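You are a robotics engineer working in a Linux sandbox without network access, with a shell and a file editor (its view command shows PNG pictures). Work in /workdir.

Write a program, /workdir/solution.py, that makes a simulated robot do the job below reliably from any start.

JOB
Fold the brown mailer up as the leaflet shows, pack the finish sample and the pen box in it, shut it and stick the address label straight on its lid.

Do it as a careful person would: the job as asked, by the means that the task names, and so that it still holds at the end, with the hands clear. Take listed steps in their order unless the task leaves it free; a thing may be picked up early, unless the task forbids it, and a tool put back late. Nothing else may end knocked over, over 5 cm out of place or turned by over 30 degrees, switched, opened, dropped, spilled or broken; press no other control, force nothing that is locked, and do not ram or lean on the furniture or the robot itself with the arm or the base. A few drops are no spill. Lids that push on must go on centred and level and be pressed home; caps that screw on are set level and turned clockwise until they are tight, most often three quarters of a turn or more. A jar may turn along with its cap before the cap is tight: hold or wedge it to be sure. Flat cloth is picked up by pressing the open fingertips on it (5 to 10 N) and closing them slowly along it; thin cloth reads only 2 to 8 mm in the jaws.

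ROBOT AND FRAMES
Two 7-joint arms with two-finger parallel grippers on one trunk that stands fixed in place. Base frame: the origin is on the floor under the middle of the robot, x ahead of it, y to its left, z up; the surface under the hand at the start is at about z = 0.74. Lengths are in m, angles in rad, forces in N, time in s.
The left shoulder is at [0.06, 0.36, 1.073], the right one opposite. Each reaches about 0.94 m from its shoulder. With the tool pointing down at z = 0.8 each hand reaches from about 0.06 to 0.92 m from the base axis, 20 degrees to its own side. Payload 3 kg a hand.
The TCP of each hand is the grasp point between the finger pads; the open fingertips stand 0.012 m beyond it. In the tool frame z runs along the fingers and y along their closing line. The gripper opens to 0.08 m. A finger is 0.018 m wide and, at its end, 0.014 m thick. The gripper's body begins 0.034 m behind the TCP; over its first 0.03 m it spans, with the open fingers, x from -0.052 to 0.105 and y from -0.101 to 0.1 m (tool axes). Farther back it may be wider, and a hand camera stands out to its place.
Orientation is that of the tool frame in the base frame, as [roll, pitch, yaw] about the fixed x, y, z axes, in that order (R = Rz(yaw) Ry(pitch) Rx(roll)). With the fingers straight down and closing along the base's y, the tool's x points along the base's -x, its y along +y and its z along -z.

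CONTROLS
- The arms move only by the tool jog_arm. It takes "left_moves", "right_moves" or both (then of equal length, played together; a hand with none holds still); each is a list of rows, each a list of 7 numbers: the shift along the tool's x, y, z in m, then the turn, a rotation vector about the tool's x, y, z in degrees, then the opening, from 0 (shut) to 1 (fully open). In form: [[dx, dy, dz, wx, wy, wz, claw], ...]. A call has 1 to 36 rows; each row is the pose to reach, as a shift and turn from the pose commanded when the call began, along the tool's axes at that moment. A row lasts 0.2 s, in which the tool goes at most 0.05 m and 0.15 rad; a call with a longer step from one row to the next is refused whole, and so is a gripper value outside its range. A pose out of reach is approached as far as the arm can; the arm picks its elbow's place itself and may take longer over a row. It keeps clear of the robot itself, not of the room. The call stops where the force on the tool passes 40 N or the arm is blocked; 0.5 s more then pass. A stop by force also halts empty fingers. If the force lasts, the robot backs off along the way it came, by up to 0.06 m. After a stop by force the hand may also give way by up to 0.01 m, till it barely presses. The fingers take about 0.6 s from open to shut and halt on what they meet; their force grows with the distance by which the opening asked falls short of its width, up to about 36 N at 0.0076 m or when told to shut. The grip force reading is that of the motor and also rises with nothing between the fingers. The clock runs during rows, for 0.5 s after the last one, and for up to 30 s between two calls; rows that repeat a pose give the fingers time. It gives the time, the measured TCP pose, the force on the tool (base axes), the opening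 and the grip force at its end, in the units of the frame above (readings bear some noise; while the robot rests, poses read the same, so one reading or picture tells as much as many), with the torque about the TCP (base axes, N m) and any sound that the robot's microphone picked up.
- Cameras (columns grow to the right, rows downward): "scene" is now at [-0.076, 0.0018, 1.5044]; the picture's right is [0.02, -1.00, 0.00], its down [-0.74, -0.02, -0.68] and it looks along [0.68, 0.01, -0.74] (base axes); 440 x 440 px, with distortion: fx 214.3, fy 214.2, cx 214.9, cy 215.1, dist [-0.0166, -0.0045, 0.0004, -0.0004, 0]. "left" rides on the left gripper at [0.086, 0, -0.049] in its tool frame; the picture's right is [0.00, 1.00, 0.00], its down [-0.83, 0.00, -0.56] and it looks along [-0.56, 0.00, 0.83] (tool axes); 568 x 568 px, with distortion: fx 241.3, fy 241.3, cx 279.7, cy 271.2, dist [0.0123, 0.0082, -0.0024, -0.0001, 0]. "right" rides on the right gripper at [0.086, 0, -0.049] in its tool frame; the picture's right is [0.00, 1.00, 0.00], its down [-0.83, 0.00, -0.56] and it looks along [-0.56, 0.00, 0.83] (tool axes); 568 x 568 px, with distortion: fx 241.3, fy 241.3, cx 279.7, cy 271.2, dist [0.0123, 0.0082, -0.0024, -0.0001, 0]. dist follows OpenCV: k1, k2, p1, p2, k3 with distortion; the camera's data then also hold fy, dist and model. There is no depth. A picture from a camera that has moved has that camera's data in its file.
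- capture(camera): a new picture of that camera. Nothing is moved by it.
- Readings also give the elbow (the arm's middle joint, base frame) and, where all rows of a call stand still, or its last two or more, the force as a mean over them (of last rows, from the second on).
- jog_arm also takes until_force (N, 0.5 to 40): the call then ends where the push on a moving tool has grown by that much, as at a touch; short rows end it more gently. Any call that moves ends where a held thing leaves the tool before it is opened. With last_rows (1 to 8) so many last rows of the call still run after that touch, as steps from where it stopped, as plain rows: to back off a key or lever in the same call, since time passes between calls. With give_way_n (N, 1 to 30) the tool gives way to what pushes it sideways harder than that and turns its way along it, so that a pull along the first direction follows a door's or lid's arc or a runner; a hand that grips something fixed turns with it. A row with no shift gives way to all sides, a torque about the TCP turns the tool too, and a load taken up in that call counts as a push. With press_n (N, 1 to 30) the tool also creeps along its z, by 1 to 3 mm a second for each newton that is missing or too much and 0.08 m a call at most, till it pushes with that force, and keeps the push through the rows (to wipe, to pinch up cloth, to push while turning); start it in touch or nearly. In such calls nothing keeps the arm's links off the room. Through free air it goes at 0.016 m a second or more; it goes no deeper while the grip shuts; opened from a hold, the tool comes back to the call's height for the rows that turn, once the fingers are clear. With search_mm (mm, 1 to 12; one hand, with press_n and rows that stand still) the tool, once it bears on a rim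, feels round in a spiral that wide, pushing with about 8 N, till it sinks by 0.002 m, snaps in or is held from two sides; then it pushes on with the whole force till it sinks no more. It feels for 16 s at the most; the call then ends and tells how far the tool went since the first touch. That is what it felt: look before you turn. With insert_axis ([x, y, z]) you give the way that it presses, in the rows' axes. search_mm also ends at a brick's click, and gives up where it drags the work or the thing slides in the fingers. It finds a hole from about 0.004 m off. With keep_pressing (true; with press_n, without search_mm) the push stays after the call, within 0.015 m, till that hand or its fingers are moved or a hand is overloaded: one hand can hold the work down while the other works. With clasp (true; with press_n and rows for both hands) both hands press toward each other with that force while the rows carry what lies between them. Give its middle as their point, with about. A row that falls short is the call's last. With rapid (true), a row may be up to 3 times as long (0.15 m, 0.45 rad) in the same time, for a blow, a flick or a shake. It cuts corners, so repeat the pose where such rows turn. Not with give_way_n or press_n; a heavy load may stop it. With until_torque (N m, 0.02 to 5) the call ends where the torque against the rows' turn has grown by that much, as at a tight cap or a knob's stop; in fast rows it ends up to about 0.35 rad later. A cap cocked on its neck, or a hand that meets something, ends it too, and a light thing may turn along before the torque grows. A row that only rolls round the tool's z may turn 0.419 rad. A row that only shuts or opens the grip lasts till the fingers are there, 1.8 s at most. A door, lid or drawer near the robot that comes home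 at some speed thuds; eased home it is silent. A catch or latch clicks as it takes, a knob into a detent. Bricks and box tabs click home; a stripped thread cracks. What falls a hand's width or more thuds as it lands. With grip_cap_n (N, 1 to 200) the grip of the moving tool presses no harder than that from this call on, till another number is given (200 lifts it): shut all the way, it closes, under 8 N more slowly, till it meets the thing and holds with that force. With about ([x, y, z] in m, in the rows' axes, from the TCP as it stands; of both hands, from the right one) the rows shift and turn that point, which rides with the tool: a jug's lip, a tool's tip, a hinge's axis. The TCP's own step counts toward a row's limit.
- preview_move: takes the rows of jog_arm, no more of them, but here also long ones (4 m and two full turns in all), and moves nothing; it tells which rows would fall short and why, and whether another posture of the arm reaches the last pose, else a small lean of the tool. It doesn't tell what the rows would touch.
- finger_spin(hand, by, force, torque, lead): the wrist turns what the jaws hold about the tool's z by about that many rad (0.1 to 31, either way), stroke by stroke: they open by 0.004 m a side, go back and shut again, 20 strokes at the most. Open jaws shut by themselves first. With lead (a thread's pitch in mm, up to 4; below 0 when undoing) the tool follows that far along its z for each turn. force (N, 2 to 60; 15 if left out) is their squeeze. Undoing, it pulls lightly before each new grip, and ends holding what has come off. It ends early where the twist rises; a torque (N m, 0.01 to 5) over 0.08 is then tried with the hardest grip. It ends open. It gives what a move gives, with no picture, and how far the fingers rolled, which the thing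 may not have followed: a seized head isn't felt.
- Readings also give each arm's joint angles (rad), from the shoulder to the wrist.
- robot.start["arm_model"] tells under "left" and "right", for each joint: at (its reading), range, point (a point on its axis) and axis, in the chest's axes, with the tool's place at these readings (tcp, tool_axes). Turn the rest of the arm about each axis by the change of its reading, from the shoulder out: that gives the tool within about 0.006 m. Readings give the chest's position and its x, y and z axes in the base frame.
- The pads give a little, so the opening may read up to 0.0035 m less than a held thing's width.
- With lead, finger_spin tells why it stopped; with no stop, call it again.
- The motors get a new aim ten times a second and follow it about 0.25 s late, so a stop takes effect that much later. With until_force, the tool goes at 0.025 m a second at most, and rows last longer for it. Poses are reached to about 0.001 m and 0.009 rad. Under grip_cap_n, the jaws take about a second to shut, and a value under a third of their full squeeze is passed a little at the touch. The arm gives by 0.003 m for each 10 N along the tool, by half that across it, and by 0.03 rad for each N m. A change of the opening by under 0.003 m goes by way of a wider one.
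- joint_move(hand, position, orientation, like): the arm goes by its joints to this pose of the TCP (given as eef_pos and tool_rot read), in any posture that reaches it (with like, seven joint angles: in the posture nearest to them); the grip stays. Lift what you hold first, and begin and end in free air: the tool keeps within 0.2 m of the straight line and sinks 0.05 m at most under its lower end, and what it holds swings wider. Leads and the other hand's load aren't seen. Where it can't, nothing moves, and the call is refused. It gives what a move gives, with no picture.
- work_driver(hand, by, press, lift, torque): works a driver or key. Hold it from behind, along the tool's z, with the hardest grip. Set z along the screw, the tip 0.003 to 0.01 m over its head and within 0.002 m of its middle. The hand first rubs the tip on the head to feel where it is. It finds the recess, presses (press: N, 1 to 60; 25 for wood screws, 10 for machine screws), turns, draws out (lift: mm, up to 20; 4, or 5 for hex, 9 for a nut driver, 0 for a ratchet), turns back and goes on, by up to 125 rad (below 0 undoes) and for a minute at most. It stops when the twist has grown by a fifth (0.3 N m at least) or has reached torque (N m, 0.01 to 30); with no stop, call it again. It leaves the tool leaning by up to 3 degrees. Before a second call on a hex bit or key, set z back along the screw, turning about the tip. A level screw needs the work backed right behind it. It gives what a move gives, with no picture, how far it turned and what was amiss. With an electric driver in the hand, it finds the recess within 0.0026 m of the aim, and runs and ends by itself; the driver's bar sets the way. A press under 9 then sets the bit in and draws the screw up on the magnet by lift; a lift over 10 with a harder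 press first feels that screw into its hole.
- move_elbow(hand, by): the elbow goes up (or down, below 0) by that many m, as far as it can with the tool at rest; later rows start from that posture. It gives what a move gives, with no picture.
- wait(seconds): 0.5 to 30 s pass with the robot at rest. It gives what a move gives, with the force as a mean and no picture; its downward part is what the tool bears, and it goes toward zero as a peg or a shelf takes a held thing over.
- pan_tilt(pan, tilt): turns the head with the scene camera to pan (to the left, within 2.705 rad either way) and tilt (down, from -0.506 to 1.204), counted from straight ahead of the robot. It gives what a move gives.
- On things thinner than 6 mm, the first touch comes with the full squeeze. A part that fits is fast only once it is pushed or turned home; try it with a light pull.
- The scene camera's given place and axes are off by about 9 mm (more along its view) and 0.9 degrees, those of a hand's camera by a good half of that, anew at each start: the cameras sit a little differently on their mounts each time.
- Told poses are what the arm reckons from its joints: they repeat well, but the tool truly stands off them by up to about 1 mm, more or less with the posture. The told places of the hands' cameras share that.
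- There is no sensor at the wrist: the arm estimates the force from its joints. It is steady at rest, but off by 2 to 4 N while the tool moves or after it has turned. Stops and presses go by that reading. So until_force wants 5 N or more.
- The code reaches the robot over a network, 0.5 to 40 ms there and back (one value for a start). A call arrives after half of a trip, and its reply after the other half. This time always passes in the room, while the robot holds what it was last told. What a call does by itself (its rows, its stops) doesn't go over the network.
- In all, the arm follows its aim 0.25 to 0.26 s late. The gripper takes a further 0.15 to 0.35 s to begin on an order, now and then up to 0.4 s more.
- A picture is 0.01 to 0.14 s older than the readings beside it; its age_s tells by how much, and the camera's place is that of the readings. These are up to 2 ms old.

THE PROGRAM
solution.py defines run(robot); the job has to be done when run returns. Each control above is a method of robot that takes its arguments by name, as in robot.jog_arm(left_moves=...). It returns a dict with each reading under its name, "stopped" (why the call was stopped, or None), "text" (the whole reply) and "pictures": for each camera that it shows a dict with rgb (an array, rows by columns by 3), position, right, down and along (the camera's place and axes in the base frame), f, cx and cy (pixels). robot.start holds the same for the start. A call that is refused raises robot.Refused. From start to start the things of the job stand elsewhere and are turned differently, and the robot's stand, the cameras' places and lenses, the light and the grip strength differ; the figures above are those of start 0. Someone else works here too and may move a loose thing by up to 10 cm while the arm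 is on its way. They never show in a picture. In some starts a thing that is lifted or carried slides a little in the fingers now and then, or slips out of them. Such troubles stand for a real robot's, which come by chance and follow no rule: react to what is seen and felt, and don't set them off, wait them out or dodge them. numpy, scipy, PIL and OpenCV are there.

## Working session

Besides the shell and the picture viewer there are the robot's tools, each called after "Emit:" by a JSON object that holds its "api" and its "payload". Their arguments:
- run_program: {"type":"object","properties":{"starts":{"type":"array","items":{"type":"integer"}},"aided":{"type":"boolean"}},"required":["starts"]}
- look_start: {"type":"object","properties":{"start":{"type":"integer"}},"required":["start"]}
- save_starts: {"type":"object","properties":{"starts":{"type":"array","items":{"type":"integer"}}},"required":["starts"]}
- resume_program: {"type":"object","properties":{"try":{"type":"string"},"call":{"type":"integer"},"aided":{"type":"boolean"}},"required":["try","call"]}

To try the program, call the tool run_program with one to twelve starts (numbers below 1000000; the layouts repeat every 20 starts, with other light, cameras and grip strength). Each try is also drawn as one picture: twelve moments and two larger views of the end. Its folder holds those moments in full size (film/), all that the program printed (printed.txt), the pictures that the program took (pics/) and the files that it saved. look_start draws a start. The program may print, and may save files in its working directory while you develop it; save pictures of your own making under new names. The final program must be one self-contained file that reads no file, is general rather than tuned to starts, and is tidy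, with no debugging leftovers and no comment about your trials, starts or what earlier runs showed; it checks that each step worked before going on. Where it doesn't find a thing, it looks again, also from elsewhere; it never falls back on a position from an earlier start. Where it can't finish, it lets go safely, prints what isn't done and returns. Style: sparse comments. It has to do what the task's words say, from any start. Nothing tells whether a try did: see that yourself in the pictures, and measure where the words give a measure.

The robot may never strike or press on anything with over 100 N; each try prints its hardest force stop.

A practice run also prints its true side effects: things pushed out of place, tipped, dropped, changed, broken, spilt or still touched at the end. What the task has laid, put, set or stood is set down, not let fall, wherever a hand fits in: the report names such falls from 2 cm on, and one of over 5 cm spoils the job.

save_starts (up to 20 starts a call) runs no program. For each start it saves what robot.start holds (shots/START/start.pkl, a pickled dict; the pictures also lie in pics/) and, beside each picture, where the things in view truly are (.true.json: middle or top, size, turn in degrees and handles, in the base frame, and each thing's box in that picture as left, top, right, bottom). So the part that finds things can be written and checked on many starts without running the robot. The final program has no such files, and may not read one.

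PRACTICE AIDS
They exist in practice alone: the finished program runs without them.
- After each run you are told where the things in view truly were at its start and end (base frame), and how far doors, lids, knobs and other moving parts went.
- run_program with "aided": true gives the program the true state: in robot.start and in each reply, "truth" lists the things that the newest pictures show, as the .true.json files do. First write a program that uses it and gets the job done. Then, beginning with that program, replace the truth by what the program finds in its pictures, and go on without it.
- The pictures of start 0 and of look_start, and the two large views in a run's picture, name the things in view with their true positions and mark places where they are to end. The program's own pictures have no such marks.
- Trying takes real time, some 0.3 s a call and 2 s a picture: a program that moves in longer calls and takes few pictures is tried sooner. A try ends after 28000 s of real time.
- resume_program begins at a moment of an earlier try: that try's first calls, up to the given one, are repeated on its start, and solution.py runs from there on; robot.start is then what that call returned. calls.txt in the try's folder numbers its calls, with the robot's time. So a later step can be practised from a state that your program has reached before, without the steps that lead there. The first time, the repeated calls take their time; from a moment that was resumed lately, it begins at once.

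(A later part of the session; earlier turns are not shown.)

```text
truly, at the end (base frame, m): brown mailer middle [0.458, 0.094, 0.741], turned -86.0 degrees; address label middle [0.459, 0.075, 0.8], turned -87.0 degrees; label feeder middle [0.414, -0.356, 0.777], turned -89.0 degrees; brown mailer left wall top middle [0.453, 0.174, 0.801], turned to 87.9 degrees (shut 90.0, open 0.0); brown mailer left outer wall middle [0.452, 0.178, 0.771], turned to 89.5 degrees (shut 90.0, open 0.0); brown mailer left inner wall middle [0.453, 0.17, 0.772], turned to 91.4 degrees (shut 90.0, open 0.0); brown mailer left lid wing middle [0.455, 0.161, 0.777], turned to 103.2 degrees (shut 90.0, open 0.0); brown mailer left front ear middle [0.42, 0.172, 0.772], turned to 89.4 degrees (shut 90.0, open 0.0); brown mailer lid middle [0.459, 0.094, 0.798], turned to 92.1 degrees (shut 90.0, open 0.0); brown mailer back wall middle [0.509, 0.098, 0.771], turned to 90.6 degrees (shut 90.0, open 0.0); leaflet middle [0.8, -0.098, 0.873], turned -91.0 degrees; sealed lacquer tin middle [0.855, -0.53, 0.778], turned -62.0 degrees; brown mailer tuck flap middle [0.41, 0.091, 0.77], turned to 87.2 degrees (shut 90.0, open 0.0); brown mailer front wall middle [0.403, 0.09, 0.77], turned to 83.5 degrees (shut 90.0, open 0.0); painted swatch middle [0.865, 0.52, 0.749], turned -109.0 degrees; brown mailer right wall top middle [0.463, 0.014, 0.801], turned to 89.6 degrees (shut 90.0, open 0.0)
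truly, parts that move: brown mailer right lid wing turns from 90 (shut) to 0 (open) degrees: 0 at the start, -0.1 to 172 on the way, 94.5 at the end; brown mailer tuck flap turns from 90 (shut) to 0 (open) degrees: -0 at the start, -30.5 to 115.7 on the way, 87.2 at the end; brown mailer right back ear turns from 90 (shut) to 0 (open) degrees: 0 at the start, -8.6 to 172 on the way, 89.4 at the end; brown mailer lid turns from 90 (shut) to 0 (open) degrees: -0 at the start, -2.1 to 92.1 on the way, 92.1 at the end; brown mailer back wall turns from 90 (shut) to 0 (open) degrees: -0 at the start, -3.2 to 96.5 on the way, 90.6 at the end; brown mailer right outer wall turns from 90 (shut) to 0 (open) degrees: -0 at the start, -3 to 90.7 on the way, 89.5 at the end; brown mailer right wall top turns from 90 (shut) to 0 (open) degrees: -0 at the start, -0.2 to 98.2 on the way, 89.6 at the end; brown mailer left front ear turns from 90 (shut) to 0 (open) degrees: -0 at the start, -0 to 172 on the way, 89.4 at the end

start 3226: the program ran to its end; ended at 600 s after 363 calls; force stops 0; side effects: none; picture: runs/110_start3226/film.png
truly, at the start (base frame, m): brown mailer middle [0.382, -0.158, 0.741], turned -93.0 degrees; finish sample middle [0.531, 0.253, 0.748], turned -62.0 degrees; brown mailer inside top [0.386, -0.158, 0.743], turned -93.0 degrees; pen box middle [0.521, 0.059, 0.748], turned -102.0 degrees; address label middle [0.568, -0.471, 0.815], turned -55.0 degrees; label feeder middle [0.604, -0.446, 0.777], turned -55.0 degrees; brown mailer left inner wall middle [0.39, 0.02, 0.741], turned to -0.0 degrees (shut 90.0, open 0.0); brown mailer left wall top middle [0.389, -0.012, 0.741], turned to -0.0 degrees (shut 90.0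, open 0.0); brown mailer left back ear middle [0.467, -0.059, 0.741], turned to 0.0 degrees (shut 90.0, open 0.0); brown mailer left outer wall middle [0.388, -0.045, 0.741], turned to -0.0 degrees (shut 90.0, open 0.0); brown mailer left lid wing middle [0.547, -0.072, 0.741], turned to 0.0 degrees (shut 90.0, open 0.0); brown mailer right lid wing middle [0.539, -0.259, 0.741], turned to 0.0 degrees (shut 90.0, open 0.0); brown mailer right back ear middle [0.457, -0.264, 0.741], turned to 0.0 degrees (shut 90.0, open 0.0); brown mailer left front ear middle [0.308, -0.052, 0.741], turned to -0.0 degrees (shut 90.0, open 0.0); brown mailer back wall middle [0.464, -0.162, 0.741], turned to -0.0 degrees (shut 90.0, open 0.0); brown mailer right inner wall middle [0.374, -0.336, 0.741], turned to -0.0 degrees (shut 90.0, open 0.0)
truly, at the end (base frame, m): brown mailer middle [0.457, 0.103, 0.741], turned -86.0 degrees; address label middle [0.458, 0.083, 0.8], turned -87.0 degrees; label feeder middle [0.604, -0.446, 0.777], turned -55.0 degrees; brown mailer left wall top middle [0.452, 0.183, 0.801], turned to 88.6 degrees (shut 90.0, open 0.0); brown mailer left outer wall middle [0.452, 0.187, 0.771], turned to 89.5 degrees (shut 90.0, open 0.0); brown mailer left lid wing middle [0.455, 0.17, 0.777], turned to 103.2 degrees (shut 90.0, open 0.0); brown mailer left inner wall middle [0.452, 0.18, 0.772], turned to 90.7 degrees (shut 90.0, open 0.0); brown mailer left front ear middle [0.42, 0.181, 0.772], turned to 89.4 degrees (shut 90.0, open 0.0); brown mailer lid middle [0.458, 0.103, 0.798], turned to 92.5 degrees (shut 90.0, open 0.0); brown mailer back wall middle [0.508, 0.107, 0.771], turned to 90.1 degrees (shut 90.0, open 0.0); painted swatch middle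 [0.865, 0.37, 0.749], turned -109.0 degrees; leaflet middle [0.778, -0.068, 0.873], turned -88.0 degrees; brown mailer tuck flap middle [0.409, 0.1, 0.77], turned to 86.7 degrees (shut 90.0, open 0.0); brown mailer front wall middle [0.402, 0.1, 0.77], turned to 83.6 degrees (shut 90.0, open 0.0); brown mailer right wall top middle [0.462, 0.023, 0.801], turned to 90.0 degrees (shut 90.0, open 0.0); brown mailer right lid wing middle [0.464, 0.033, 0.777], turned to 94.0 degrees (shut 90.0, open 0.0)
truly, parts that move: brown mailer left inner wall turns from 90 (shut) to 0 (open) degrees: -0 at the start, -0 to 122.5 on the way, 90.7 at the end; brown mailer left wall top turns from 90 (shut) to 0 (open) degrees: -0 at the start, -0 to 90.2 on the way, 88.6 at the end; brown mailer left back ear turns from 90 (shut) to 0 (open) degrees: 0 at the start, -1 to 172 on the way, 89.5 at the end; brown mailer left outer wall turns from 90 (shut) to 0 (open) degrees: -0 at the start, -0.3 to 90.6 on the way, 89.5 at the end; brown mailer left lid wing turns from 90 (shut) to 0 (open) degrees: 0 at the start, -0.2 to 172 on the way, 103.2 at the end; brown mailer right lid wing turns from 90 (shut) to 0 (open) degrees: 0 at the start, 0 to 172 on the way, 94 at the end; brown mailer right back ear turns from 90 (shut) to 0 (open) degrees: 0 at the start, -7.8 to 172 on the way, 89.5 at the end; brown mailer left front ear turns from 90 (shut) to 0 (open) degrees: -0 at the start, -0 to 172 on the way, 89.4 at the end

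start 3247: the program ran to its end; ended at 621 s after 387 calls; force stops 0; side effects: none; picture: runs/110_start3247/film.png
truly, at the start (base frame, m): brown mailer middle [0.432, -0.128, 0.741], turned -109.0 degrees; finish sample middle [0.466, 0.269, 0.748], turned -96.0 degrees; brown mailer inside top [0.435, -0.13, 0.743], turned -109.0 degrees; pen box middle [0.683, 0.149, 0.748], turned 141.0 degrees; address label middle [0.609, -0.352, 0.815], turned -118.0 degrees; brown mailer right lid wing middle [0.554, -0.269, 0.741], turned to 0.0 degrees (shut 90.0, open 0.0); label feeder middle [0.647, -0.373, 0.777], turned -118.0 degrees; brown mailer lid middle [0.584, -0.18, 0.741], turned to -0.0 degrees (shut 90.0, open 0.0); brown mailer tuck flap middle [0.655, -0.204, 0.741], turned to -0.0 degrees (shut 90.0, open 0.0); brown mailer right back ear middle [0.474, -0.251, 0.741], turned to 0.0 degrees (shut 90.0, open 0.0); brown mailer back wall middle [0.508, -0.154, 0.741], turned to -0.0 degrees (shut 90.0, open 0.0); brown mailer left lid wing middle [0.614, -0.091, 0.741], turned to 0.0 degrees (shut 90.0, open 0.0); brown mailer right outer wall middle [0.395, -0.236, 0.741], turned to -0.0 degrees (shut 90.0, open 0.0); brown mailer right wall top middle [0.385, -0.267, 0.741], turned to -0.0 degrees (shut 90.0, open 0.0); brown mailer right inner wall middle [0.375, -0.297, 0.741], turned to -0.0 degrees (shut 90.0, open 0.0); brown mailer left back ear middle [0.54, -0.057, 0.741], turned to 0.0 degrees (shut 90.0, open 0.0)
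truly, at the end (base frame, m): brown mailer middle [0.489, 0.091, 0.741], turned -88.0 degrees; address label middle [0.49, 0.071, 0.8], turned -89.0 degrees; label feeder middle [0.647, -0.373, 0.777], turned -118.0 degrees; brown mailer left wall top middle [0.486, 0.171, 0.801], turned to 87.9 degrees (shut 90.0, open 0.0); brown mailer left outer wall middle [0.486, 0.174, 0.771], turned to 89.5 degrees (shut 90.0, open 0.0); brown mailer left inner wall middle [0.487, 0.167, 0.772], turned to 91.4 degrees (shut 90.0, open 0.0); brown mailer left lid wing middle [0.489, 0.158, 0.777], turned to 103.3 degrees (shut 90.0, open 0.0); brown mailer left front ear middle [0.454, 0.169, 0.772], turned to 89.5 degrees (shut 90.0, open 0.0); brown mailer lid middle [0.491, 0.091, 0.798], turned to 92.8 degrees (shut 90.0, open 0.0); brown mailer back wall middle [0.541, 0.092, 0.771], turned to 89.8 degrees (shut 90.0, open 0.0); brown mailer tuck flap middle [0.441, 0.089, 0.77], turned to 86.4 degrees (shut 90.0, open 0.0); brown mailer front wall middle [0.434, 0.089, 0.77], turned to 83.6 degrees (shut 90.0, open 0.0); brown mailer right wall top middle [0.492, 0.01, 0.801], turned to 90.0 degrees (shut 90.0, open 0.0); brown mailer right lid wing middle [0.494, 0.024, 0.777], turned to 103.2 degrees (shut 90.0, open 0.0); painted swatch middle [0.915, 0.42, 0.749], turned -109.0 degrees; brown mailer right inner wall middle [0.492, 0.014, 0.772], turned to 89.3 degrees (shut 90.0, open 0.0)
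truly, parts that move: brown mailer right lid wing turns from 90 (shut) to 0 (open) degrees: 0 at the start, -0.4 to 172 on the way, 103.2 at the end; brown mailer lid turns from 90 (shut) to 0 (open) degrees: -0 at the start, -2.2 to 92.8 on the way, 92.8 at the end; brown mailer tuck flap turns from 90 (shut) to 0 (open) degrees: -0 at the start, -30.1 to 115.7 on the way, 86.4 at the end; brown mailer right back ear turns from 90 (shut) to 0 (open) degrees: 0 at the start, -8.4 to 172 on the way, 89.4 at the end; brown mailer back wall turns from 90 (shut) to 0 (open) degrees: -0 at the start, -3.2 to 96.3 on the way, 89.8 at the end; brown mailer left lid wing turns from 90 (shut) to 0 (open) degrees: 0 at the start, 0 to 172 on the way, 103.3 at the end; brown mailer right outer wall turns from 90 (shut) to 0 (open) degrees: -0 at the start, -2.6 to 90.7 on the way, 89.5 at the end; brown mailer right wall top turns from 90 (shut) to 0 (open) degrees: -0 at the start, -0.4 to 98.2 on the way, 90 at the end

start 3268: the program ran to its end; ended at 584 s after 366 calls; force stops 0; side effects: none; picture: runs/110_start3268/film.png
truly, at the start (base frame, m): brown mailer middle [0.437, 0.114, 0.741], turned -88.0 degrees; finish sample middle [0.316, 0.323, 0.748], turned -167.0 degrees; brown mailer inside top [0.441, 0.114, 0.743], turned -88.0 degrees; pen box middle [0.512, 0.422, 0.748], turned 5.0 degrees; address label middle [0.455, -0.362, 0.815], turned -57.0 degrees; brown mailer right inner wall middle [0.442, -0.064, 0.741], turned to -0.0 degrees (shut 90.0, open 0.0); brown mailer right wall top middle [0.441, -0.032, 0.741], turned to -0.0 degrees (shut 90.0, open 0.0); brown mailer right outer wall middle [0.44, 0.001, 0.741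], turned to -0.0 degrees (shut 90.0, open 0.0); brown mailer right front ear middle [0.361, 0.009, 0.741], turned to -0.0 degrees (shut 90.0, open 0.0); brown mailer right back ear middle [0.52, 0.014, 0.741], turned to 0.0 degrees (shut 90.0, open 0.0); brown mailer left inner wall middle [0.431, 0.292, 0.741], turned to -0.0 degrees (shut 90.0, open 0.0); brown mailer left wall top middle [0.432, 0.26, 0.741], turned to -0.0 degrees (shut 90.0, open 0.0); brown mailer left back ear middle [0.513, 0.219, 0.741], turned to 0.0 degrees (shut 90.0, open 0.0); brown mailer front wall middle [0.356, 0.111, 0.741], turned to 0.0 degrees (shut 90.0, open 0.0); brown mailer left lid wing middle [0.595, 0.212, 0.741], turned to 0.0 degrees (shut 90.0, open 0.0); brown mailer left outer wall middle [0.433, 0.227, 0.741], turned to -0.0 degrees (shut 90.0, open 0.0)
truly, at the end (base frame, m): brown mailer middle [0.457, 0.107, 0.741], turned -88.0 degrees; address label middle [0.459, 0.088, 0.8], turned -88.0 degrees; label feeder middle [0.491, -0.339, 0.777], turned -57.0 degrees; brown mailer left wall top middle [0.454, 0.187, 0.801], turned to 88.4 degrees (shut 90.0, open 0.0); brown mailer left outer wall middle [0.454, 0.191, 0.771], turned to 89.5 degrees (shut 90.0, open 0.0); brown mailer left inner wall middle [0.454, 0.183, 0.772], turned to 90.9 degrees (shut 90.0, open 0.0); brown mailer left lid wing middle [0.456, 0.174, 0.777], turned to 103.2 degrees (shut 90.0, open 0.0); brown mailer left front ear middle [0.422, 0.186, 0.772], turned to 89.6 degrees (shut 90.0, open 0.0); brown mailer lid middle [0.458, 0.107, 0.798], turned to 92.1 degrees (shut 90.0, open 0.0); brown mailer back wall middle [0.508, 0.109, 0.771], turned to 90.5 degrees (shut 90.0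, open 0.0); sealed lacquer tin middle [0.855, -0.53, 0.778], turned -62.0 degrees; brown mailer tuck flap middle [0.408, 0.106, 0.77], turned to 87.2 degrees (shut 90.0, open 0.0); brown mailer front wall middle [0.402, 0.105, 0.77], turned to 83.6 degrees (shut 90.0, open 0.0); leaflet middle [0.79, -0.057, 0.873], turned -98.0 degrees; painted swatch middle [0.865, 0.52, 0.749], turned -109.0 degrees; brown mailer right wall top middle [0.459, 0.027, 0.801], turned to 90.0 degrees (shut 90.0, open 0.0)
truly, parts that move: brown mailer right inner wall turns from 90 (shut) to 0 (open) degrees: -0 at the start, -0 to 110.6 on the way, 89.3 at the end; brown mailer right wall top turns from 90 (shut) to 0 (open) degrees: -0 at the start, -0 to 98.1 on the way, 90 at the end; brown mailer right outer wall turns from 90 (shut) to 0 (open) degrees: -0 at the start, -2.9 to 90.7 on the way, 89.5 at the end; brown mailer right front ear turns from 90 (shut) to 0 (open) degrees: -0 at the start, -0.1 to 172 on the way, 89.6 at the end; brown mailer right back ear turns from 90 (shut) to 0 (open) degrees: 0 at the start, -8.6 to 172 on the way, 89.5 at the end; brown mailer left inner wall turns from 90 (shut) to 0 (open) degrees: -0 at the start, -0 to 122.1 on the way, 90.9 at the end; brown mailer left wall top turns from 90 (shut) to 0 (open) degrees: -0 at the start, -0.3 to 89.8 on the way, 88.4 at the end; brown mailer left back ear turns from 90 (shut) to 0 (open) degrees: 0 at the start, -1.1 to 172 on the way, 89.5 at the end

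start 3289: the program ran to its end; ended at 584 s after 363 calls; force stops 0; side effects: none; picture: runs/110_start3289/film.png
truly, at the start (base frame, m): brown mailer middle [0.397, 0.09, 0.741], turned -114.0 degrees; finish sample middle [0.615, 0.373, 0.748], turned -55.0 degrees; brown mailer inside top [0.4, 0.088, 0.743], turned -114.0 degrees; pen box middle [0.607, 0.212, 0.748], turned 121.0 degrees; address label middle [0.404, -0.33, 0.815], turned -65.0 degrees; label feeder middle [0.442, -0.311, 0.777], turned -65.0 degrees; brown mailer right lid wing middle [0.507, -0.06, 0.741], turned to 0.0 degrees (shut 90.0, open 0.0); leaflet middle [0.831, -0.095, 0.873], turned -104.0 degrees; brown mailer tuck flap middle [0.613, -0.005, 0.741], turned to -0.0 degrees (shut 90.0, open 0.0); brown mailer lid middle [0.544, 0.026, 0.741], turned to -0.0 degrees (shut 90.0, open 0.0); brown mailer right back ear middle [0.429, -0.036, 0.741], turned to 0.0 degrees (shut 90.0, open 0.0); brown mailer left inner wall middle [0.468, 0.253, 0.741], turned to -0.0 degrees (shut 90.0, open 0.0); brown mailer left wall top middle [0.455, 0.223, 0.741], turned to -0.0 degrees (shut 90.0, open 0.0); brown mailer back wall middle [0.471, 0.057, 0.741], turned to -0.0 degrees (shut 90.0, open 0.0); brown mailer left outer wall middle [0.442, 0.193, 0.741], turned to -0.0 degrees (shut 90.0, open 0.0); brown mailer left back ear middle [0.511, 0.152, 0.741], turned to 0.0 degrees (shut 90.0, open 0.0)
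truly, at the end (base frame, m): brown mailer middle [0.486, 0.089, 0.741], turned -86.0 degrees; address label middle [0.491, 0.069, 0.8], turned -86.0 degrees; label feeder middle [0.442, -0.311, 0.777], turned -65.0 degrees; brown mailer left wall top middle [0.48, 0.169, 0.801], turned to 89.4 degrees (shut 90.0, open 0.0); brown mailer left outer wall middle [0.48, 0.173, 0.771], turned to 89.5 degrees (shut 90.0, open 0.0); brown mailer left lid wing middle [0.485, 0.156, 0.777], turned to 103.2 degrees (shut 90.0, open 0.0); brown mailer left inner wall middle [0.481, 0.165, 0.772], turned to 89.9 degrees (shut 90.0, open 0.0); brown mailer left front ear middle [0.448, 0.167, 0.772], turned to 89.4 degrees (shut 90.0, open 0.0); brown mailer lid middle [0.489, 0.089, 0.798], turned to 93.9 degrees (shut 90.0, open 0.0); brown mailer back wall middle [0.538, 0.093, 0.771], turned to 88.7 degrees (shut 90.0, open 0.0); brown mailer tuck flap middle [0.438, 0.086, 0.77], turned to 85.1 degrees (shut 90.0, open 0.0); brown mailer front wall middle [0.431, 0.086, 0.77], turned to 83.6 degrees (shut 90.0, open 0.0); leaflet middle [0.831, -0.095, 0.873], turned -104.0 degrees; brown mailer right wall top middle [0.491, 0.009, 0.801], turned to 89.9 degrees (shut 90.0, open 0.0); brown mailer right lid wing middle [0.494, 0.02, 0.777], turned to 95.3 degrees (shut 90.0, open 0.0); sealed lacquer tin middle [0.905, -0.53, 0.778], turned -62.0 degrees
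truly, parts that move: brown mailer right lid wing turns from 90 (shut) to 0 (open) degrees: 0 at the start, -0.6 to 172 on the way, 95.3 at the end; brown mailer tuck flap turns from 90 (shut) to 0 (open) degrees: -0 at the start, -30 to 115.7 on the way, 85.1 at the end; brown mailer lid turns from 90 (shut) to 0 (open) degrees: -0 at the start, -1.4 to 93.9 on the way, 93.9 at the end; brown mailer right back ear turns from 90 (shut) to 0 (open) degrees: 0 at the start, -7.6 to 172 on the way, 89.4 at the end; brown mailer left inner wall turns from 90 (shut) to 0 (open) degrees: -0 at the start, -0 to 121.9 on the way, 89.9 at the end; brown mailer left wall top turns from 90 (shut) to 0 (open) degrees: -0 at the start, -0 to 90.8 on the way, 89.4 at the end; brown mailer back wall turns from 90 (shut) to 0 (open) degrees: -0 at the start, -2.7 to 95.9 on the way, 88.7 at the end; brown mailer left outer wall turns from 90 (shut) to 0 (open) degrees: -0 at the start, -0.3 to 90.5 on the way, 89.5 at the end
```

```bash
cd /workdir; cat /tmp/t14b.txt; ./lg 110_start3184 8 10 | tail -22; for d in runs/110_*; do echo $d $(grep -hE "^(contents|label [0-9])" $(find $d -name log.txt) | cut -c1-36) ; grep -hE "^(STOP|FAIL|REFUSED)" $(find $d -name log.txt) | grep -v "push on\|grown\|touch" | cut -c1-150; done
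```

```text
11 t76 ... | 12 t92 ... | 13 t110 ... | 14 t129 ... | 15 t146 ... | 16 t157 ... | 17 t260 ... | 18 t268 ... | 19 t294 ... | 20 t309 ... | 21 t309 ... | 23 t375 ... | 24 t384 ... | 25 t399 ... | 26 t399 ... | 28 t435 ... | 33 t452 ... | 34 t455 ... | 36 t462 ... | 37 t464 ... | 38 t471 ... | 39 t499 ... | 42 t531 ... | 43 t531 ... | 45 t538 ... | 46 t540 ... | 47 t552 ... | 48 t552 ... | 53 t584 ... | 54 t640 ...

real	3m22.889s
user	4m55.082s
sys	0m9.803s
beside t=309  l(-1 -1 -2|2.9) r(1 0 1|76.6)
under t=312  l(-2 -1 -3|2.9) r(3 1 -2|76.6)
down t=313  ROW? l(-2 -3 0|2.9) r(2 0 -2|77.0)
up t=315  ROW? l(-1 -2 -3|2.9) r(3 0 0|76.6)
over t=317  BW? l(-2 -4 -3|2.9) r(2 2 4|49.3)
off t=320  ROW? l(-1 -3 -4|2.9) r(2 0 -1|0.0)
loc#20 t=320 0.85 d(0.6 1.7 -0.3) ROW=56
loc#21 t=320 0.80 d(-0.2 -0.0 -0.0)
loc#22 t=320 0.58 d(0.0 0.0 -0.0)
rolled t=325  BW? FW? l(1 -3 -3|2.9) r(-1 1 1|27.4)
shut t=330  BW? FW? l(0 -3 0|2.9) r(0 1 -4|12.3)
hard t=333  BW? FW? l(-3 -4 1|2.9) r(2 2 -6|9.4)
STOP 335.1 stopped in row 9 (right hand): the force on the tool changed by as much as was asked; the  [] []
pinch t=336  BW? FW? l(-1 -5 -2|2.9) r(1 1 3|9.3)
   heard click
z15.4 d6.3 t=344  BW? FW? l(-3 -2 -3|2.9) r(6 -3 26|9.4)e(-1 1 13/0)
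square z15.4 t=350  l(2 -3 -1|2.9) r(-9 -3 15|36.5)e(-5 1 8/1)
seated t=351  ROW? RWT? RIW? l(4 -3 6|2.9)e(1 1 3/0) r(-6 0 -6|37.8)
== s9 [0.3,0.2,-0.1,2.6,1.4,0.7,-2.7] [1.4,0.7,-0.6,2.0,0.5,0.7,0.5] t=350.7
STOP 351.8 stopped in row 3 (right hand): the force on the tool passed its limit at 46 N (the reading [] []
FAILED a move was cut short: stopped in row 3 (right hand): the force on the tool passed its limi
STOP 359.2 stopped in row 15 (right hand): the force on the tool changed by as much as was asked; the [] []
runs/110_start3100 contents 0.20 0.43 t=432 l(0 1 -1|7 label 0.99 [18.6 -0.3 0. ] -0.3
STOP 135.1 stopped in row 7 (right hand): the force on the tool changed by as much as was asked; the  [] []
STOP 174.2 stopped in row 12 (left hand): the force on the tool changed by as much as was asked; the  [] []
STOP 291.5 stopped in row 8 (left hand): the force on the tool changed by as much as was asked; the c [] []
STOP 335.5 stopped in row 12 (left hand): the force on the tool changed by as much as was asked; the  [] []
STOP 379.1 stopped in row 9 (right hand): the force on the tool changed by as much as was asked; the  [] []
STOP 394.0 stopped in row 13 (right hand): the force on the tool changed by as much as was asked; the [] []
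STOP 505.6 stopped in row 6 (left hand): the force on the tool changed by as much as was asked; the c [] []
STOP 517.9 stopped in row 10 (right hand): the force on the tool changed by as much as was asked; the [] []
STOP 566.4 stopped in row 6 (left hand): the force on the tool changed by as much as was asked; the c [] []
STOP 584.9 stopped in row 6 (left hand): the force on the tool changed by as much as was asked; the c [] []
STOP 588.0 stopped in row 5 (left hand): the force on the tool changed by as much as was asked; the c [] []
STOP 591.0 stopped in row 6 (left hand): the force on the tool changed by as much as was asked; the c [] []
STOP 594.1 stopped in row 6 (left hand): the force on the tool changed by as much as was asked; the c [] []
STOP 597.0 stopped in row 6 (left hand): the force on the tool changed by as much as was asked; the c [] []
STOP 600.2 stopped in row 6 (left hand): the force on the tool changed by as much as was asked; the c [] []
STOP 603.2 stopped in row 6 (left hand): the force on the tool changed by as much as was asked; the c [] []
STOP 606.4 stopped in row 6 (left hand): the force on the tool changed by as much as was asked; the c [] []
STOP 609.9 stopped in row 7 (left hand): the force on the tool changed by as much as was asked; the c [] []
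STOP 613.3 stopped in row 7 (left hand): the force on the tool changed by as much as was asked; the c [] []
runs/110_start3121 contents 0.20 0.43 t=408 l(1 -2 0|7 label 0.99 [19.6 1.4 0. ] -2.7
STOP 120.5 stopped in row 9 (right hand): the force on the tool changed by as much as was asked; the  [] []
STOP 155.5 stopped in row 15 (left hand): the force on the tool changed by as much as was asked; the  [] []
STOP 269.1 stopped in row 9 (left hand): the force on the tool changed by as much as was asked; the c [] []
STOP 312.8 stopped in row 11 (left hand): the force on the tool changed by as much as was asked; the  [] []
STOP 357.5 stopped in row 9 (right hand): the force on the tool changed by as much as was asked; the  [] []
STOP 372.5 stopped in row 14 (right hand): the force on the tool changed by as much as was asked; the [] []
STOP 478.1 stopped in row 7 (left hand): the force on the tool changed by as much as was asked; the c [] []
STOP 490.1 stopped in row 10 (right hand): the force on the tool changed by as much as was asked; the [] []
STOP 537.4 stopped in row 6 (left hand): the force on the tool changed by as much as was asked; the c [] []
STOP 555.4 stopped in row 5 (left hand): the force on the tool changed by as much as was asked; the c [] []
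STOP 558.6 stopped in row 6 (left hand): the force on the tool changed by as much as was asked; the c [] []
STOP 562.1 stopped in row 6 (left hand): the force on the tool changed by as much as was asked; the c [] []
STOP 565.3 stopped in row 6 (left hand): the force on the tool changed by as much as was asked; the c [] []
STOP 568.8 stopped in row 7 (left hand): the force on the tool changed by as much as was asked; the c [] []
STOP 572.1 stopped in row 7 (left hand): the force on the tool changed by as much as was asked; the c [] []
STOP 575.6 stopped in row 6 (left hand): the force on the tool changed by as much as was asked; the c [] []
STOP 578.9 stopped in row 7 (left hand): the force on the tool changed by as much as was asked; the c [] []
STOP 582.0 stopped in row 7 (left hand): the force on the tool changed by as much as was asked; the c [] []
STOP 585.3 stopped in row 6 (left hand): the force on the tool changed by as much as was asked; the c [] []
runs/110_start3142 contents 0.19 0.44 t=411 l(-2 1 -1| label 0.94 [21.9 1.6 0. ] -0.7
STOP 80.8 stopped in row 12 (right hand): the force on the tool passed its limit at 40 N (the readin [] []
STOP 124.2 stopped in row 6 (right hand): the force on the tool changed by as much as was asked; the  [] []
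STOP 154.8 stopped in row 12 (left hand): the force on the tool changed by as much as was asked; the  [] []
STOP 269.3 stopped in row 8 (left hand): the force on the tool changed by as much as was asked; the c [] []
STOP 313.2 stopped in row 11 (left hand): the force on the tool changed by as much as was asked; the  [] []
STOP 359.3 stopped in row 9 (right hand): the force on the tool changed by as much as was asked; the  [] []
STOP 374.3 stopped in row 14 (right hand): the force on the tool changed by as much as was asked; the [] []
STOP 482.8 stopped in row 6 (left hand): the force on the tool changed by as much as was asked; the c [] []
STOP 495.3 stopped in row 10 (right hand): the force on the tool changed by as much as was asked; the [] []
STOP 542.7 stopped in row 6 (left hand): the force on the tool changed by as much as was asked; the c [] []
STOP 561.3 stopped in row 5 (left hand): the force on the tool changed by as much as was asked; the c [] []
STOP 564.4 stopped in row 6 (left hand): the force on the tool changed by as much as was asked; the c [] []
STOP 567.7 stopped in row 6 (left hand): the force on the tool changed by as much as was asked; the c [] []
STOP 570.8 stopped in row 6 (left hand): the force on the tool changed by as much as was asked; the c [] []
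STOP 573.8 stopped in row 6 (left hand): the force on the tool changed by as much as was asked; the c [] []
STOP 576.9 stopped in row 6 (left hand): the force on the tool changed by as much as was asked; the c [] []
STOP 579.8 stopped in row 6 (left hand): the force on the tool changed by as much as was asked; the c [] []
STOP 583.1 stopped in row 7 (left hand): the force on the tool changed by as much as was asked; the c [] []
STOP 586.2 stopped in row 7 (left hand): the force on the tool changed by as much as was asked; the c [] []
STOP 589.5 stopped in row 7 (left hand): the force on the tool changed by as much as was asked; the c [] []
runs/110_start3163 contents 0.21 0.41 t=483 l(-1 2 0|6 label 0.99 [21.4 2.5 0. ] -2.5
STOP 120.5 stopped in row 10 (left hand): the force on the tool passed its limit at 40 N (the reading [] []
STOP 186.4 stopped in row 2 (left hand): the force on the tool passed its limit at 40 N (the readings [] []
STOP 196.6 stopped in row 7 (right hand): the force on the tool changed by as much as was asked; the  [] []
STOP 234.1 stopped in row 13 (left hand): the force on the tool changed by as much as was asked; the  [] []
STOP 346.1 stopped in row 9 (left hand): the force on the tool changed by as much as was asked; the c [] []
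STOP 390.1 stopped in row 11 (left hand): the force on the tool changed by as much as was asked; the  [] []
STOP 433.2 stopped in row 8 (right hand): the force on the tool changed by as much as was asked; the  [] []
STOP 447.4 stopped in row 12 (right hand): the force on the tool changed by as much as was asked; the [] []
STOP 547.7 stopped in row 5 (right hand): the held thing left the tool; the commanded pose is now the [] []
STOP 557.3 stopped in row 7 (left hand): the force on the tool changed by as much as was asked; the c [] []
STOP 569.0 stopped in row 10 (right hand): the force on the tool changed by as much as was asked; the [] []
STOP 614.4 stopped in row 7 (left hand): the force on the tool changed by as much as was asked; the c [] []
STOP 632.4 stopped in row 5 (left hand): the force on the tool changed by as much as was asked; the c [] []
STOP 635.4 stopped in row 5 (left hand): the force on the tool changed by as much as was asked; the c [] []
STOP 638.9 stopped in row 7 (left hand): the force on the tool changed by as much as was asked; the c [] []
STOP 642.0 stopped in row 6 (left hand): the force on the tool changed by as much as was asked; the c [] []
STOP 645.0 stopped in row 7 (left hand): the force on the tool changed by as much as was asked; the c [] []
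STOP 648.1 stopped in row 6 (left hand): the force on the tool changed by as much as was asked; the c [] []
STOP 651.2 stopped in row 7 (left hand): the force on the tool changed by as much as was asked; the c [] []
STOP 654.4 stopped in row 6 (left hand): the force on the tool changed by as much as was asked; the c [] []
STOP 657.9 stopped in row 7 (left hand): the force on the tool changed by as much as was asked; the c [] []
STOP 661.3 stopped in row 7 (left hand): the force on the tool changed by as much as was asked; the c [] []
runs/110_start3184
STOP 98.5 stopped in row 10 (right hand): the force on the tool changed by as much as was asked; the [] []
STOP 131.7 stopped in row 14 (left hand): the force on the tool changed by as much as was asked; the  [] []
STOP 246.0 stopped in row 9 (left hand): the force on the tool changed by as much as was asked; the c [] []
STOP 289.5 stopped in row 13 (left hand): the force on the tool changed by as much as was asked; the  [] []
STOP 335.1 stopped in row 9 (right hand): the force on the tool changed by as much as was asked; the  [] []
STOP 351.8 stopped in row 3 (right hand): the force on the tool passed its limit at 46 N (the reading [] []
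FAILED a move was cut short: stopped in row 3 (right hand): the force on the tool passed its limi
STOP 359.2 stopped in row 15 (right hand): the force on the tool changed by as much as was asked; the [] []
runs/110_start3205 contents 0.21 0.41 t=426 l(1 2 0|70 label 0.99 [19.9 0.7 0. ] -1.0
STOP 139.3 stopped in row 9 (right hand): the force on the tool changed by as much as was asked; the  [] []
STOP 171.4 stopped in row 12 (left hand): the force on the tool changed by as much as was asked; the  [] []
STOP 287.3 stopped in row 10 (left hand): the force on the tool changed by as much as was asked; the  [] []
STOP 329.7 stopped in row 11 (left hand): the force on the tool changed by as much as was asked; the  [] []
STOP 375.2 stopped in row 9 (right hand): the force on the tool changed by as much as was asked; the  [] []
STOP 390.0 stopped in row 14 (right hand): the force on the tool changed by as much as was asked; the [] []
STOP 501.3 stopped in row 6 (left hand): the force on the tool changed by as much as was asked; the c [] []
STOP 514.2 stopped in row 10 (right hand): the force on the tool changed by as much as was asked; the [] []
STOP 562.4 stopped in row 6 (left hand): the force on the tool changed by as much as was asked; the c [] []
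STOP 580.9 stopped in row 6 (left hand): the force on the tool changed by as much as was asked; the c [] []
STOP 583.9 stopped in row 5 (left hand): the force on the tool changed by as much as was asked; the c [] []
STOP 587.1 stopped in row 5 (left hand): the force on the tool changed by as much as was asked; the c [] []
STOP 590.4 stopped in row 7 (left hand): the force on the tool changed by as much as was asked; the c [] []
STOP 593.4 stopped in row 7 (left hand): the force on the tool changed by as much as was asked; the c [] []
STOP 596.6 stopped in row 6 (left hand): the force on the tool changed by as much as was asked; the c [] []
STOP 600.0 stopped in row 6 (left hand): the force on the tool changed by as much as was asked; the c [] []
STOP 603.3 stopped in row 7 (left hand): the force on the tool changed by as much as was asked; the c [] []
STOP 606.8 stopped in row 7 (left hand): the force on the tool changed by as much as was asked; the c [] []
STOP 610.0 stopped in row 6 (left hand): the force on the tool changed by as much as was asked; the c [] []
runs/110_start3226 contents 0.20 0.41 t=412 l(0 1 2|70 label 0.99 [22.9 0.2 0. ] -0.6
STOP 114.1 stopped in row 8 (right hand): the force on the tool changed by as much as was asked; the  [] []
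STOP 153.3 stopped in row 13 (left hand): the force on the tool changed by as much as was asked; the  [] []
STOP 269.9 stopped in row 9 (left hand): the force on the tool changed by as much as was asked; the c [] []
STOP 314.4 stopped in row 12 (left hand): the force on the tool changed by as much as was asked; the  [] []
STOP 360.9 stopped in row 10 (right hand): the force on the tool changed by as much as was asked; the [] []
STOP 375.6 stopped in row 13 (right hand): the force on the tool changed by as much as was asked; the [] []
STOP 486.1 stopped in row 7 (left hand): the force on the tool changed by as much as was asked; the c [] []
STOP 498.1 stopped in row 10 (right hand): the force on the tool changed by as much as was asked; the [] []
STOP 546.9 stopped in row 7 (left hand): the force on the tool changed by as much as was asked; the c [] []
STOP 565.4 stopped in row 6 (left hand): the force on the tool changed by as much as was asked; the c [] []
STOP 568.5 stopped in row 6 (left hand): the force on the tool changed by as much as was asked; the c [] []
STOP 571.8 stopped in row 6 (left hand): the force on the tool changed by as much as was asked; the c [] []
STOP 575.2 stopped in row 7 (left hand): the force on the tool changed by as much as was asked; the c [] []
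STOP 578.6 stopped in row 6 (left hand): the force on the tool changed by as much as was asked; the c [] []
STOP 582.0 stopped in row 7 (left hand): the force on the tool changed by as much as was asked; the c [] []
STOP 585.0 stopped in row 7 (left hand): the force on the tool changed by as much as was asked; the c [] []
STOP 588.4 stopped in row 7 (left hand): the force on the tool changed by as much as was asked; the c [] []
STOP 591.4 stopped in row 7 (left hand): the force on the tool changed by as much as was asked; the c [] []
STOP 594.9 stopped in row 8 (left hand): the force on the tool changed by as much as was asked; the c [] []
runs/110_start3247 contents 0.21 0.41 t=427 l(0 1 -2|7 label 0.99 [20.9 -0.4 0. ] -1.0
STOP 137.5 stopped in row 11 (right hand): the force on the tool changed by as much as was asked; the [] []
STOP 174.2 stopped in row 13 (left hand): the force on the tool changed by as much as was asked; the  [] []
STOP 285.6 stopped in row 6 (left hand): the force on the tool changed by as much as was asked; the c [] []
STOP 330.5 stopped in row 13 (left hand): the force on the tool changed by as much as was asked; the  [] []
STOP 376.5 stopped in row 8 (right hand): the force on the tool changed by as much as was asked; the  [] []
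STOP 391.3 stopped in row 14 (right hand): the force on the tool changed by as much as was asked; the [] []
STOP 511.3 stopped in row 7 (left hand): the force on the tool changed by as much as was asked; the c [] []
STOP 522.5 stopped in row 10 (right hand): the force on the tool changed by as much as was asked; the [] []
STOP 568.7 stopped in row 7 (left hand): the force on the tool changed by as much as was asked; the c [] []
STOP 587.6 stopped in row 6 (left hand): the force on the tool changed by as much as was asked; the c [] []
STOP 590.8 stopped in row 6 (left hand): the force on the tool changed by as much as was asked; the c [] []
STOP 593.7 stopped in row 6 (left hand): the force on the tool changed by as much as was asked; the c [] []
STOP 596.8 stopped in row 6 (left hand): the force on the tool changed by as much as was asked; the c [] []
STOP 599.6 stopped in row 6 (left hand): the force on the tool changed by as much as was asked; the c [] []
STOP 602.9 stopped in row 7 (left hand): the force on the tool changed by as much as was asked; the c [] []
STOP 605.7 stopped in row 6 (left hand): the force on the tool changed by as much as was asked; the c [] []
STOP 609.0 stopped in row 7 (left hand): the force on the tool changed by as much as was asked; the c [] []
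STOP 611.9 stopped in row 7 (left hand): the force on the tool changed by as much as was asked; the c [] []
STOP 615.2 stopped in row 7 (left hand): the force on the tool changed by as much as was asked; the c [] []
runs/110_start3268 contents 0.21 0.39 t=400 l(0 1 1|70 label 0.88 [19.5 1.9 0. ] 0.3
STOP 110.3 stopped in row 6 (right hand): the force on the tool changed by as much as was asked; the  [] []
STOP 146.4 stopped in row 11 (left hand): the force on the tool changed by as much as was asked; the  [] []
STOP 260.4 stopped in row 9 (left hand): the force on the tool changed by as much as was asked; the c [] []
STOP 303.6 stopped in row 11 (left hand): the force on the tool changed by as much as was asked; the  [] []
STOP 349.3 stopped in row 9 (right hand): the force on the tool changed by as much as was asked; the  [] []
STOP 363.9 stopped in row 14 (right hand): the force on the tool changed by as much as was asked; the [] []
STOP 472.7 stopped in row 6 (left hand): the force on the tool changed by as much as was asked; the c [] []
STOP 484.9 stopped in row 10 (right hand): the force on the tool changed by as much as was asked; the [] []
STOP 531.5 stopped in row 6 (left hand): the force on the tool changed by as much as was asked; the c [] []
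STOP 549.9 stopped in row 6 (left hand): the force on the tool changed by as much as was asked; the c [] []
STOP 553.0 stopped in row 6 (left hand): the force on the tool changed by as much as was asked; the c [] []
STOP 555.7 stopped in row 6 (left hand): the force on the tool changed by as much as was asked; the c [] []
STOP 558.8 stopped in row 6 (left hand): the force on the tool changed by as much as was asked; the c [] []
STOP 562.2 stopped in row 6 (left hand): the force on the tool changed by as much as was asked; the c [] []
STOP 565.5 stopped in row 7 (left hand): the force on the tool changed by as much as was asked; the c [] []
STOP 569.0 stopped in row 7 (left hand): the force on the tool changed by as much as was asked; the c [] []
STOP 572.4 stopped in row 7 (left hand): the force on the tool changed by as much as was asked; the c [] []
STOP 575.3 stopped in row 7 (left hand): the force on the tool changed by as much as was asked; the c [] []
STOP 578.7 stopped in row 7 (left hand): the force on the tool changed by as much as was asked; the c [] []
runs/110_start3289 contents 0.22 0.42 t=401 l(2 -1 0|7 label 0.99 [21.2 4.6 0. ] 0.2
STOP 111.3 stopped in row 8 (right hand): the force on the tool changed by as much as was asked; the  [] []
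STOP 144.5 stopped in row 11 (left hand): the force on the tool changed by as much as was asked; the  [] []
STOP 258.3 stopped in row 9 (left hand): the force on the tool changed by as much as was asked; the c [] []
STOP 301.5 stopped in row 12 (left hand): the force on the tool changed by as much as was asked; the  [] []
STOP 348.2 stopped in row 9 (right hand): the force on the tool changed by as much as was asked; the  [] []
STOP 363.1 stopped in row 13 (right hand): the force on the tool changed by as much as was asked; the [] []
STOP 472.3 stopped in row 6 (left hand): the force on the tool changed by as much as was asked; the c [] []
STOP 531.2 stopped in row 7 (left hand): the force on the tool changed by as much as was asked; the c [] []
STOP 549.6 stopped in row 6 (left hand): the force on the tool changed by as much as was asked; the c [] []
STOP 552.8 stopped in row 6 (left hand): the force on the tool changed by as much as was asked; the c [] []
STOP 555.6 stopped in row 6 (left hand): the force on the tool changed by as much as was asked; the c [] []
STOP 558.8 stopped in row 6 (left hand): the force on the tool changed by as much as was asked; the c [] []
STOP 561.9 stopped in row 7 (left hand): the force on the tool changed by as much as was asked; the c [] []
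STOP 565.2 stopped in row 7 (left hand): the force on the tool changed by as much as was asked; the c [] []
STOP 568.7 stopped in row 6 (left hand): the force on the tool changed by as much as was asked; the c [] []
STOP 572.2 stopped in row 8 (left hand): the force on the tool changed by as much as was asked; the c [] []
STOP 575.2 stopped in row 7 (left hand): the force on the tool changed by as much as was asked; the c [] []
STOP 578.6 stopped in row 7 (left hand): the force on the tool changed by as much as was asked; the c [] []
```

View /workdir/runs/110_start3184/film.png

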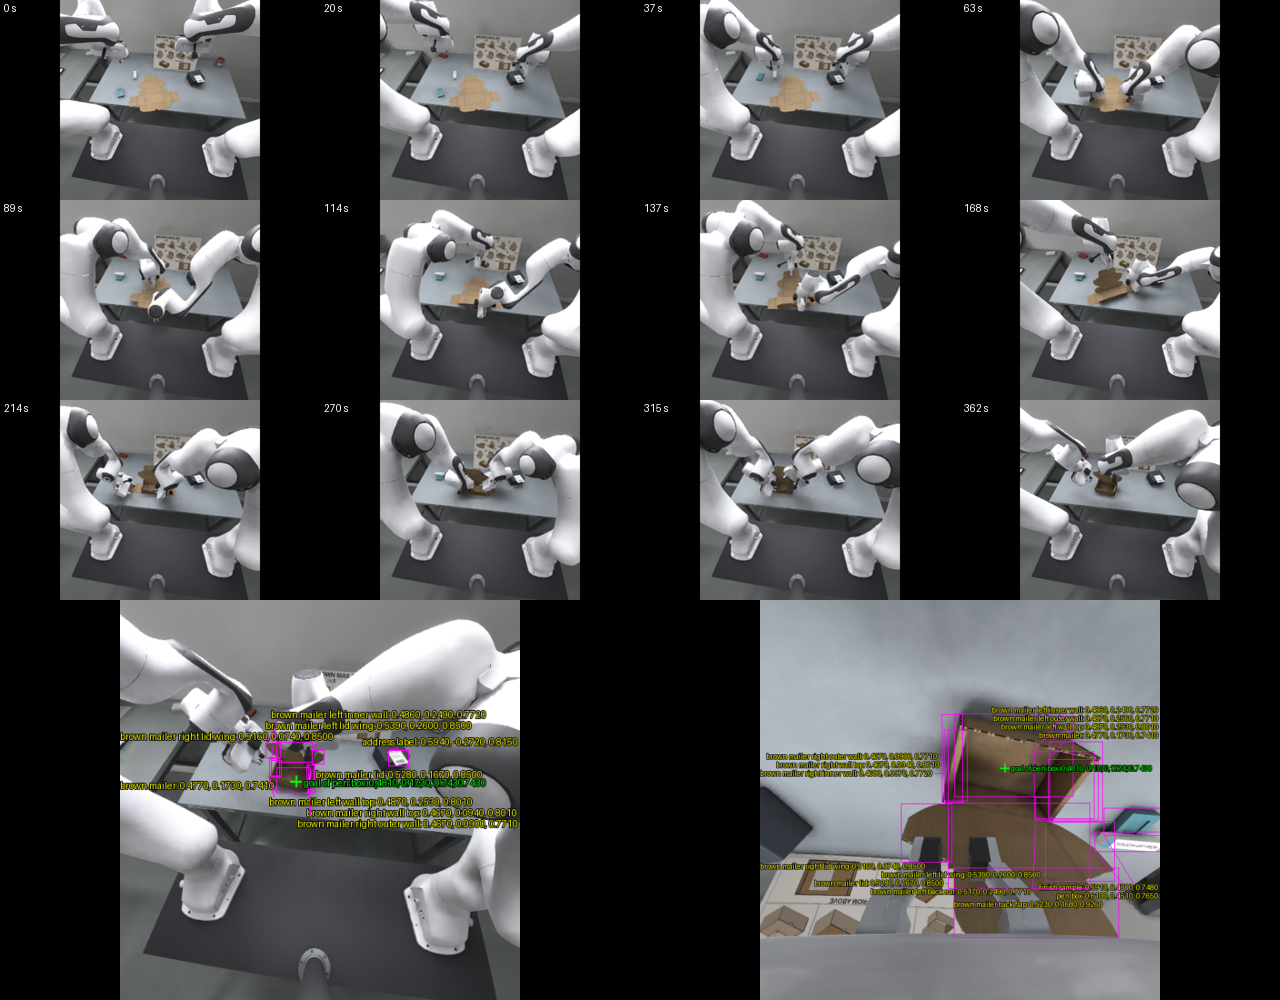

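```bash
cd /workdir && cat > sm <<'EOF'
#!/bin/bash
# sm RUN : one-line summary and unusual events for each start
for d in /workdir/runs/$1_*; do f=$(find $d -name log.txt); echo $(basename $d) $(grep -hE "^(contents|label [0-9])" $f | sed 's/ t=.*//')
grep -hE "^(STOP|FAIL|REFUSED|missed|untwist)" $f | grep -v "changed by as much" | cut -c1-${W:-100}; done
EOF
chmod +x sm; grep -h -A1 "^square" $(find runs/110_* -name log.txt) | grep -v "^--" | sed 's/[A-Z]*? //g' | cut -c1-100 | paste - - | awk 'NR%2==0' ; cat mont.py; ls runs/110_start3184/pics/*.png | tail -3
```

```text
square z15.6 t=394  l(0 0 4|2.7) r(0 0 2|36.4)	seated t=395  l(0 1 5|2.7) r(0 1 0|36.4)
square z16.1 t=372  l(4 -3 -2|2.7) r(-2 -2 -1|36.3)	seated t=374  l(4 -3 -2|2.7) r(-1 -2 -2|36.3)
square z15.5 t=374  l(-1 -1 -3|3.0) r(0 -1 2|36.3)	seated t=376  l(-2 -1 -3|3.0) r(0 -1 0|36.3)
square z16.4 t=447  l(0 -2 -1|2.7) r(-1 1 2|36.5)	seated t=448  l(0 -3 1|2.7) r(-1 1 0|36.5)
square z15.4 t=350  l(2 -3 -1|2.9) r(-9 -3 15|36.5)e(-5 1 8/1)	seated t=351  l(4 -3 6|2.9)e(1 1 3/0) r(-6 0 -6|37.8)
square z15.6 t=390  l(-2 -1 3|2.9) r(1 -2 2|36.4)	seated t=391  l(-1 -1 3|2.9) r(1 -1 0|36.4)
square z15.7 t=376  l(5 2 0|2.8) r(-1 -1 1|36.4)	seated t=377  l(5 2 0|2.8) r(0 1 -1|36.4)
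square z15.9 t=391  l(2 -2 1|2.7) r(1 0 1|36.5)	seated t=392  l(1 -1 1|2.7) r(2 0 0|36.5)
square z16.0 t=364  l(-2 0 0|2.8) r(0 1 2|36.4)	seated t=365  l(-2 0 1|2.8) r(-1 0 0|36.4)
square z16.0 t=363  l(1 -2 0|2.8) r(2 1 3|36.4)	seated t=364  l(0 -3 2|2.8) r(2 2 1|36.4)
import sys,glob
from PIL import Image,ImageDraw
def mont(f,cols=3,size=568,out='pics/a.png'):
    rows=(len(f)+cols-1)//cols
    W=Image.new('RGB',(size*cols,size*rows))
    for i,x in enumerate(f):
        im=Image.open(x)
        if 'scene' not in x and '/pics/' in x: im=im.rotate(180)
        im=im.resize((size,size),Image.LANCZOS); ImageDraw.Draw(im).text((4,4),x.split('/')[-1],fill=(255,255,0))
        W.paste(im,((i%cols)*size,(i//cols)*size))
    W.save(out)
if __name__=='__main__':
    f=sorted(glob.glob(f'runs/{sys.argv[1]}*/pics/*.png')); f=[x for x in f if '/000_' not in x]
    print(len(f))
    if len(sys.argv)>2: f=eval('f[%s]'%sys.argv[2])
    mont(f,int(sys.argv[3]) if len(sys.argv)>3 else 3,int(sys.argv[4]) if len(sys.argv)>4 else 568, sys.argv[5] if len(sys.argv)>5 else 'pics/a.png')
runs/110_start3184/pics/250_scene.png
runs/110_start3184/pics/251_left.png
runs/110_start3184/pics/252_right.png
```

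```bash
cd /workdir && python mont.py 110_start3184 -2: 2 520
```

```text
35
```

View /workdir/pics/a.png

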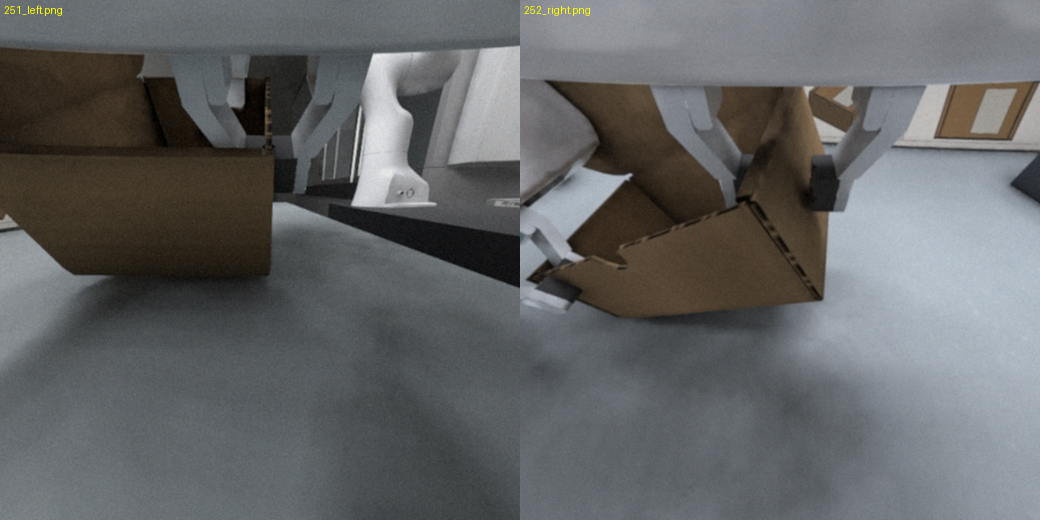

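```bash
cd /workdir && grep -n -A9 "def leave_wall" old/dev_096/sides.py; grep -l "^square" $(find runs/09[6-9]_* runs/10[0-4]_* -name log.txt); grep -h -B2 -A1 "^square" $(find runs/09[7-9]_* runs/10[0-4]_* -name log.txt) | cut -c1-150 | head -30
```

```text
120:def leave_wall(A, side):
121-    h = HAND[side]
122-    need(A.clicks, 'the%s wall did not click home' % SIDE[side])
123-    A.go({h: A.measured(h).gap(0)})
124-    A.grip(h, 36, grip_cap_n=200)
125-    A.go({h: A.cmd[h].up(60)}, v=120)
126-    A.folds.update({name + SIDE[side]: 90 for name in ('outer', 'ridge', 'inner', 'front ear', 'back ear')}, back=87, front=86)
127-    n = 'R' if side > 0 else 'L'  #dbg
128-    show(A, 'seated', A.F, **{n + 'OW': 90, n + 'WT': 90, n + 'IW': 90})  #dbg
129-
```

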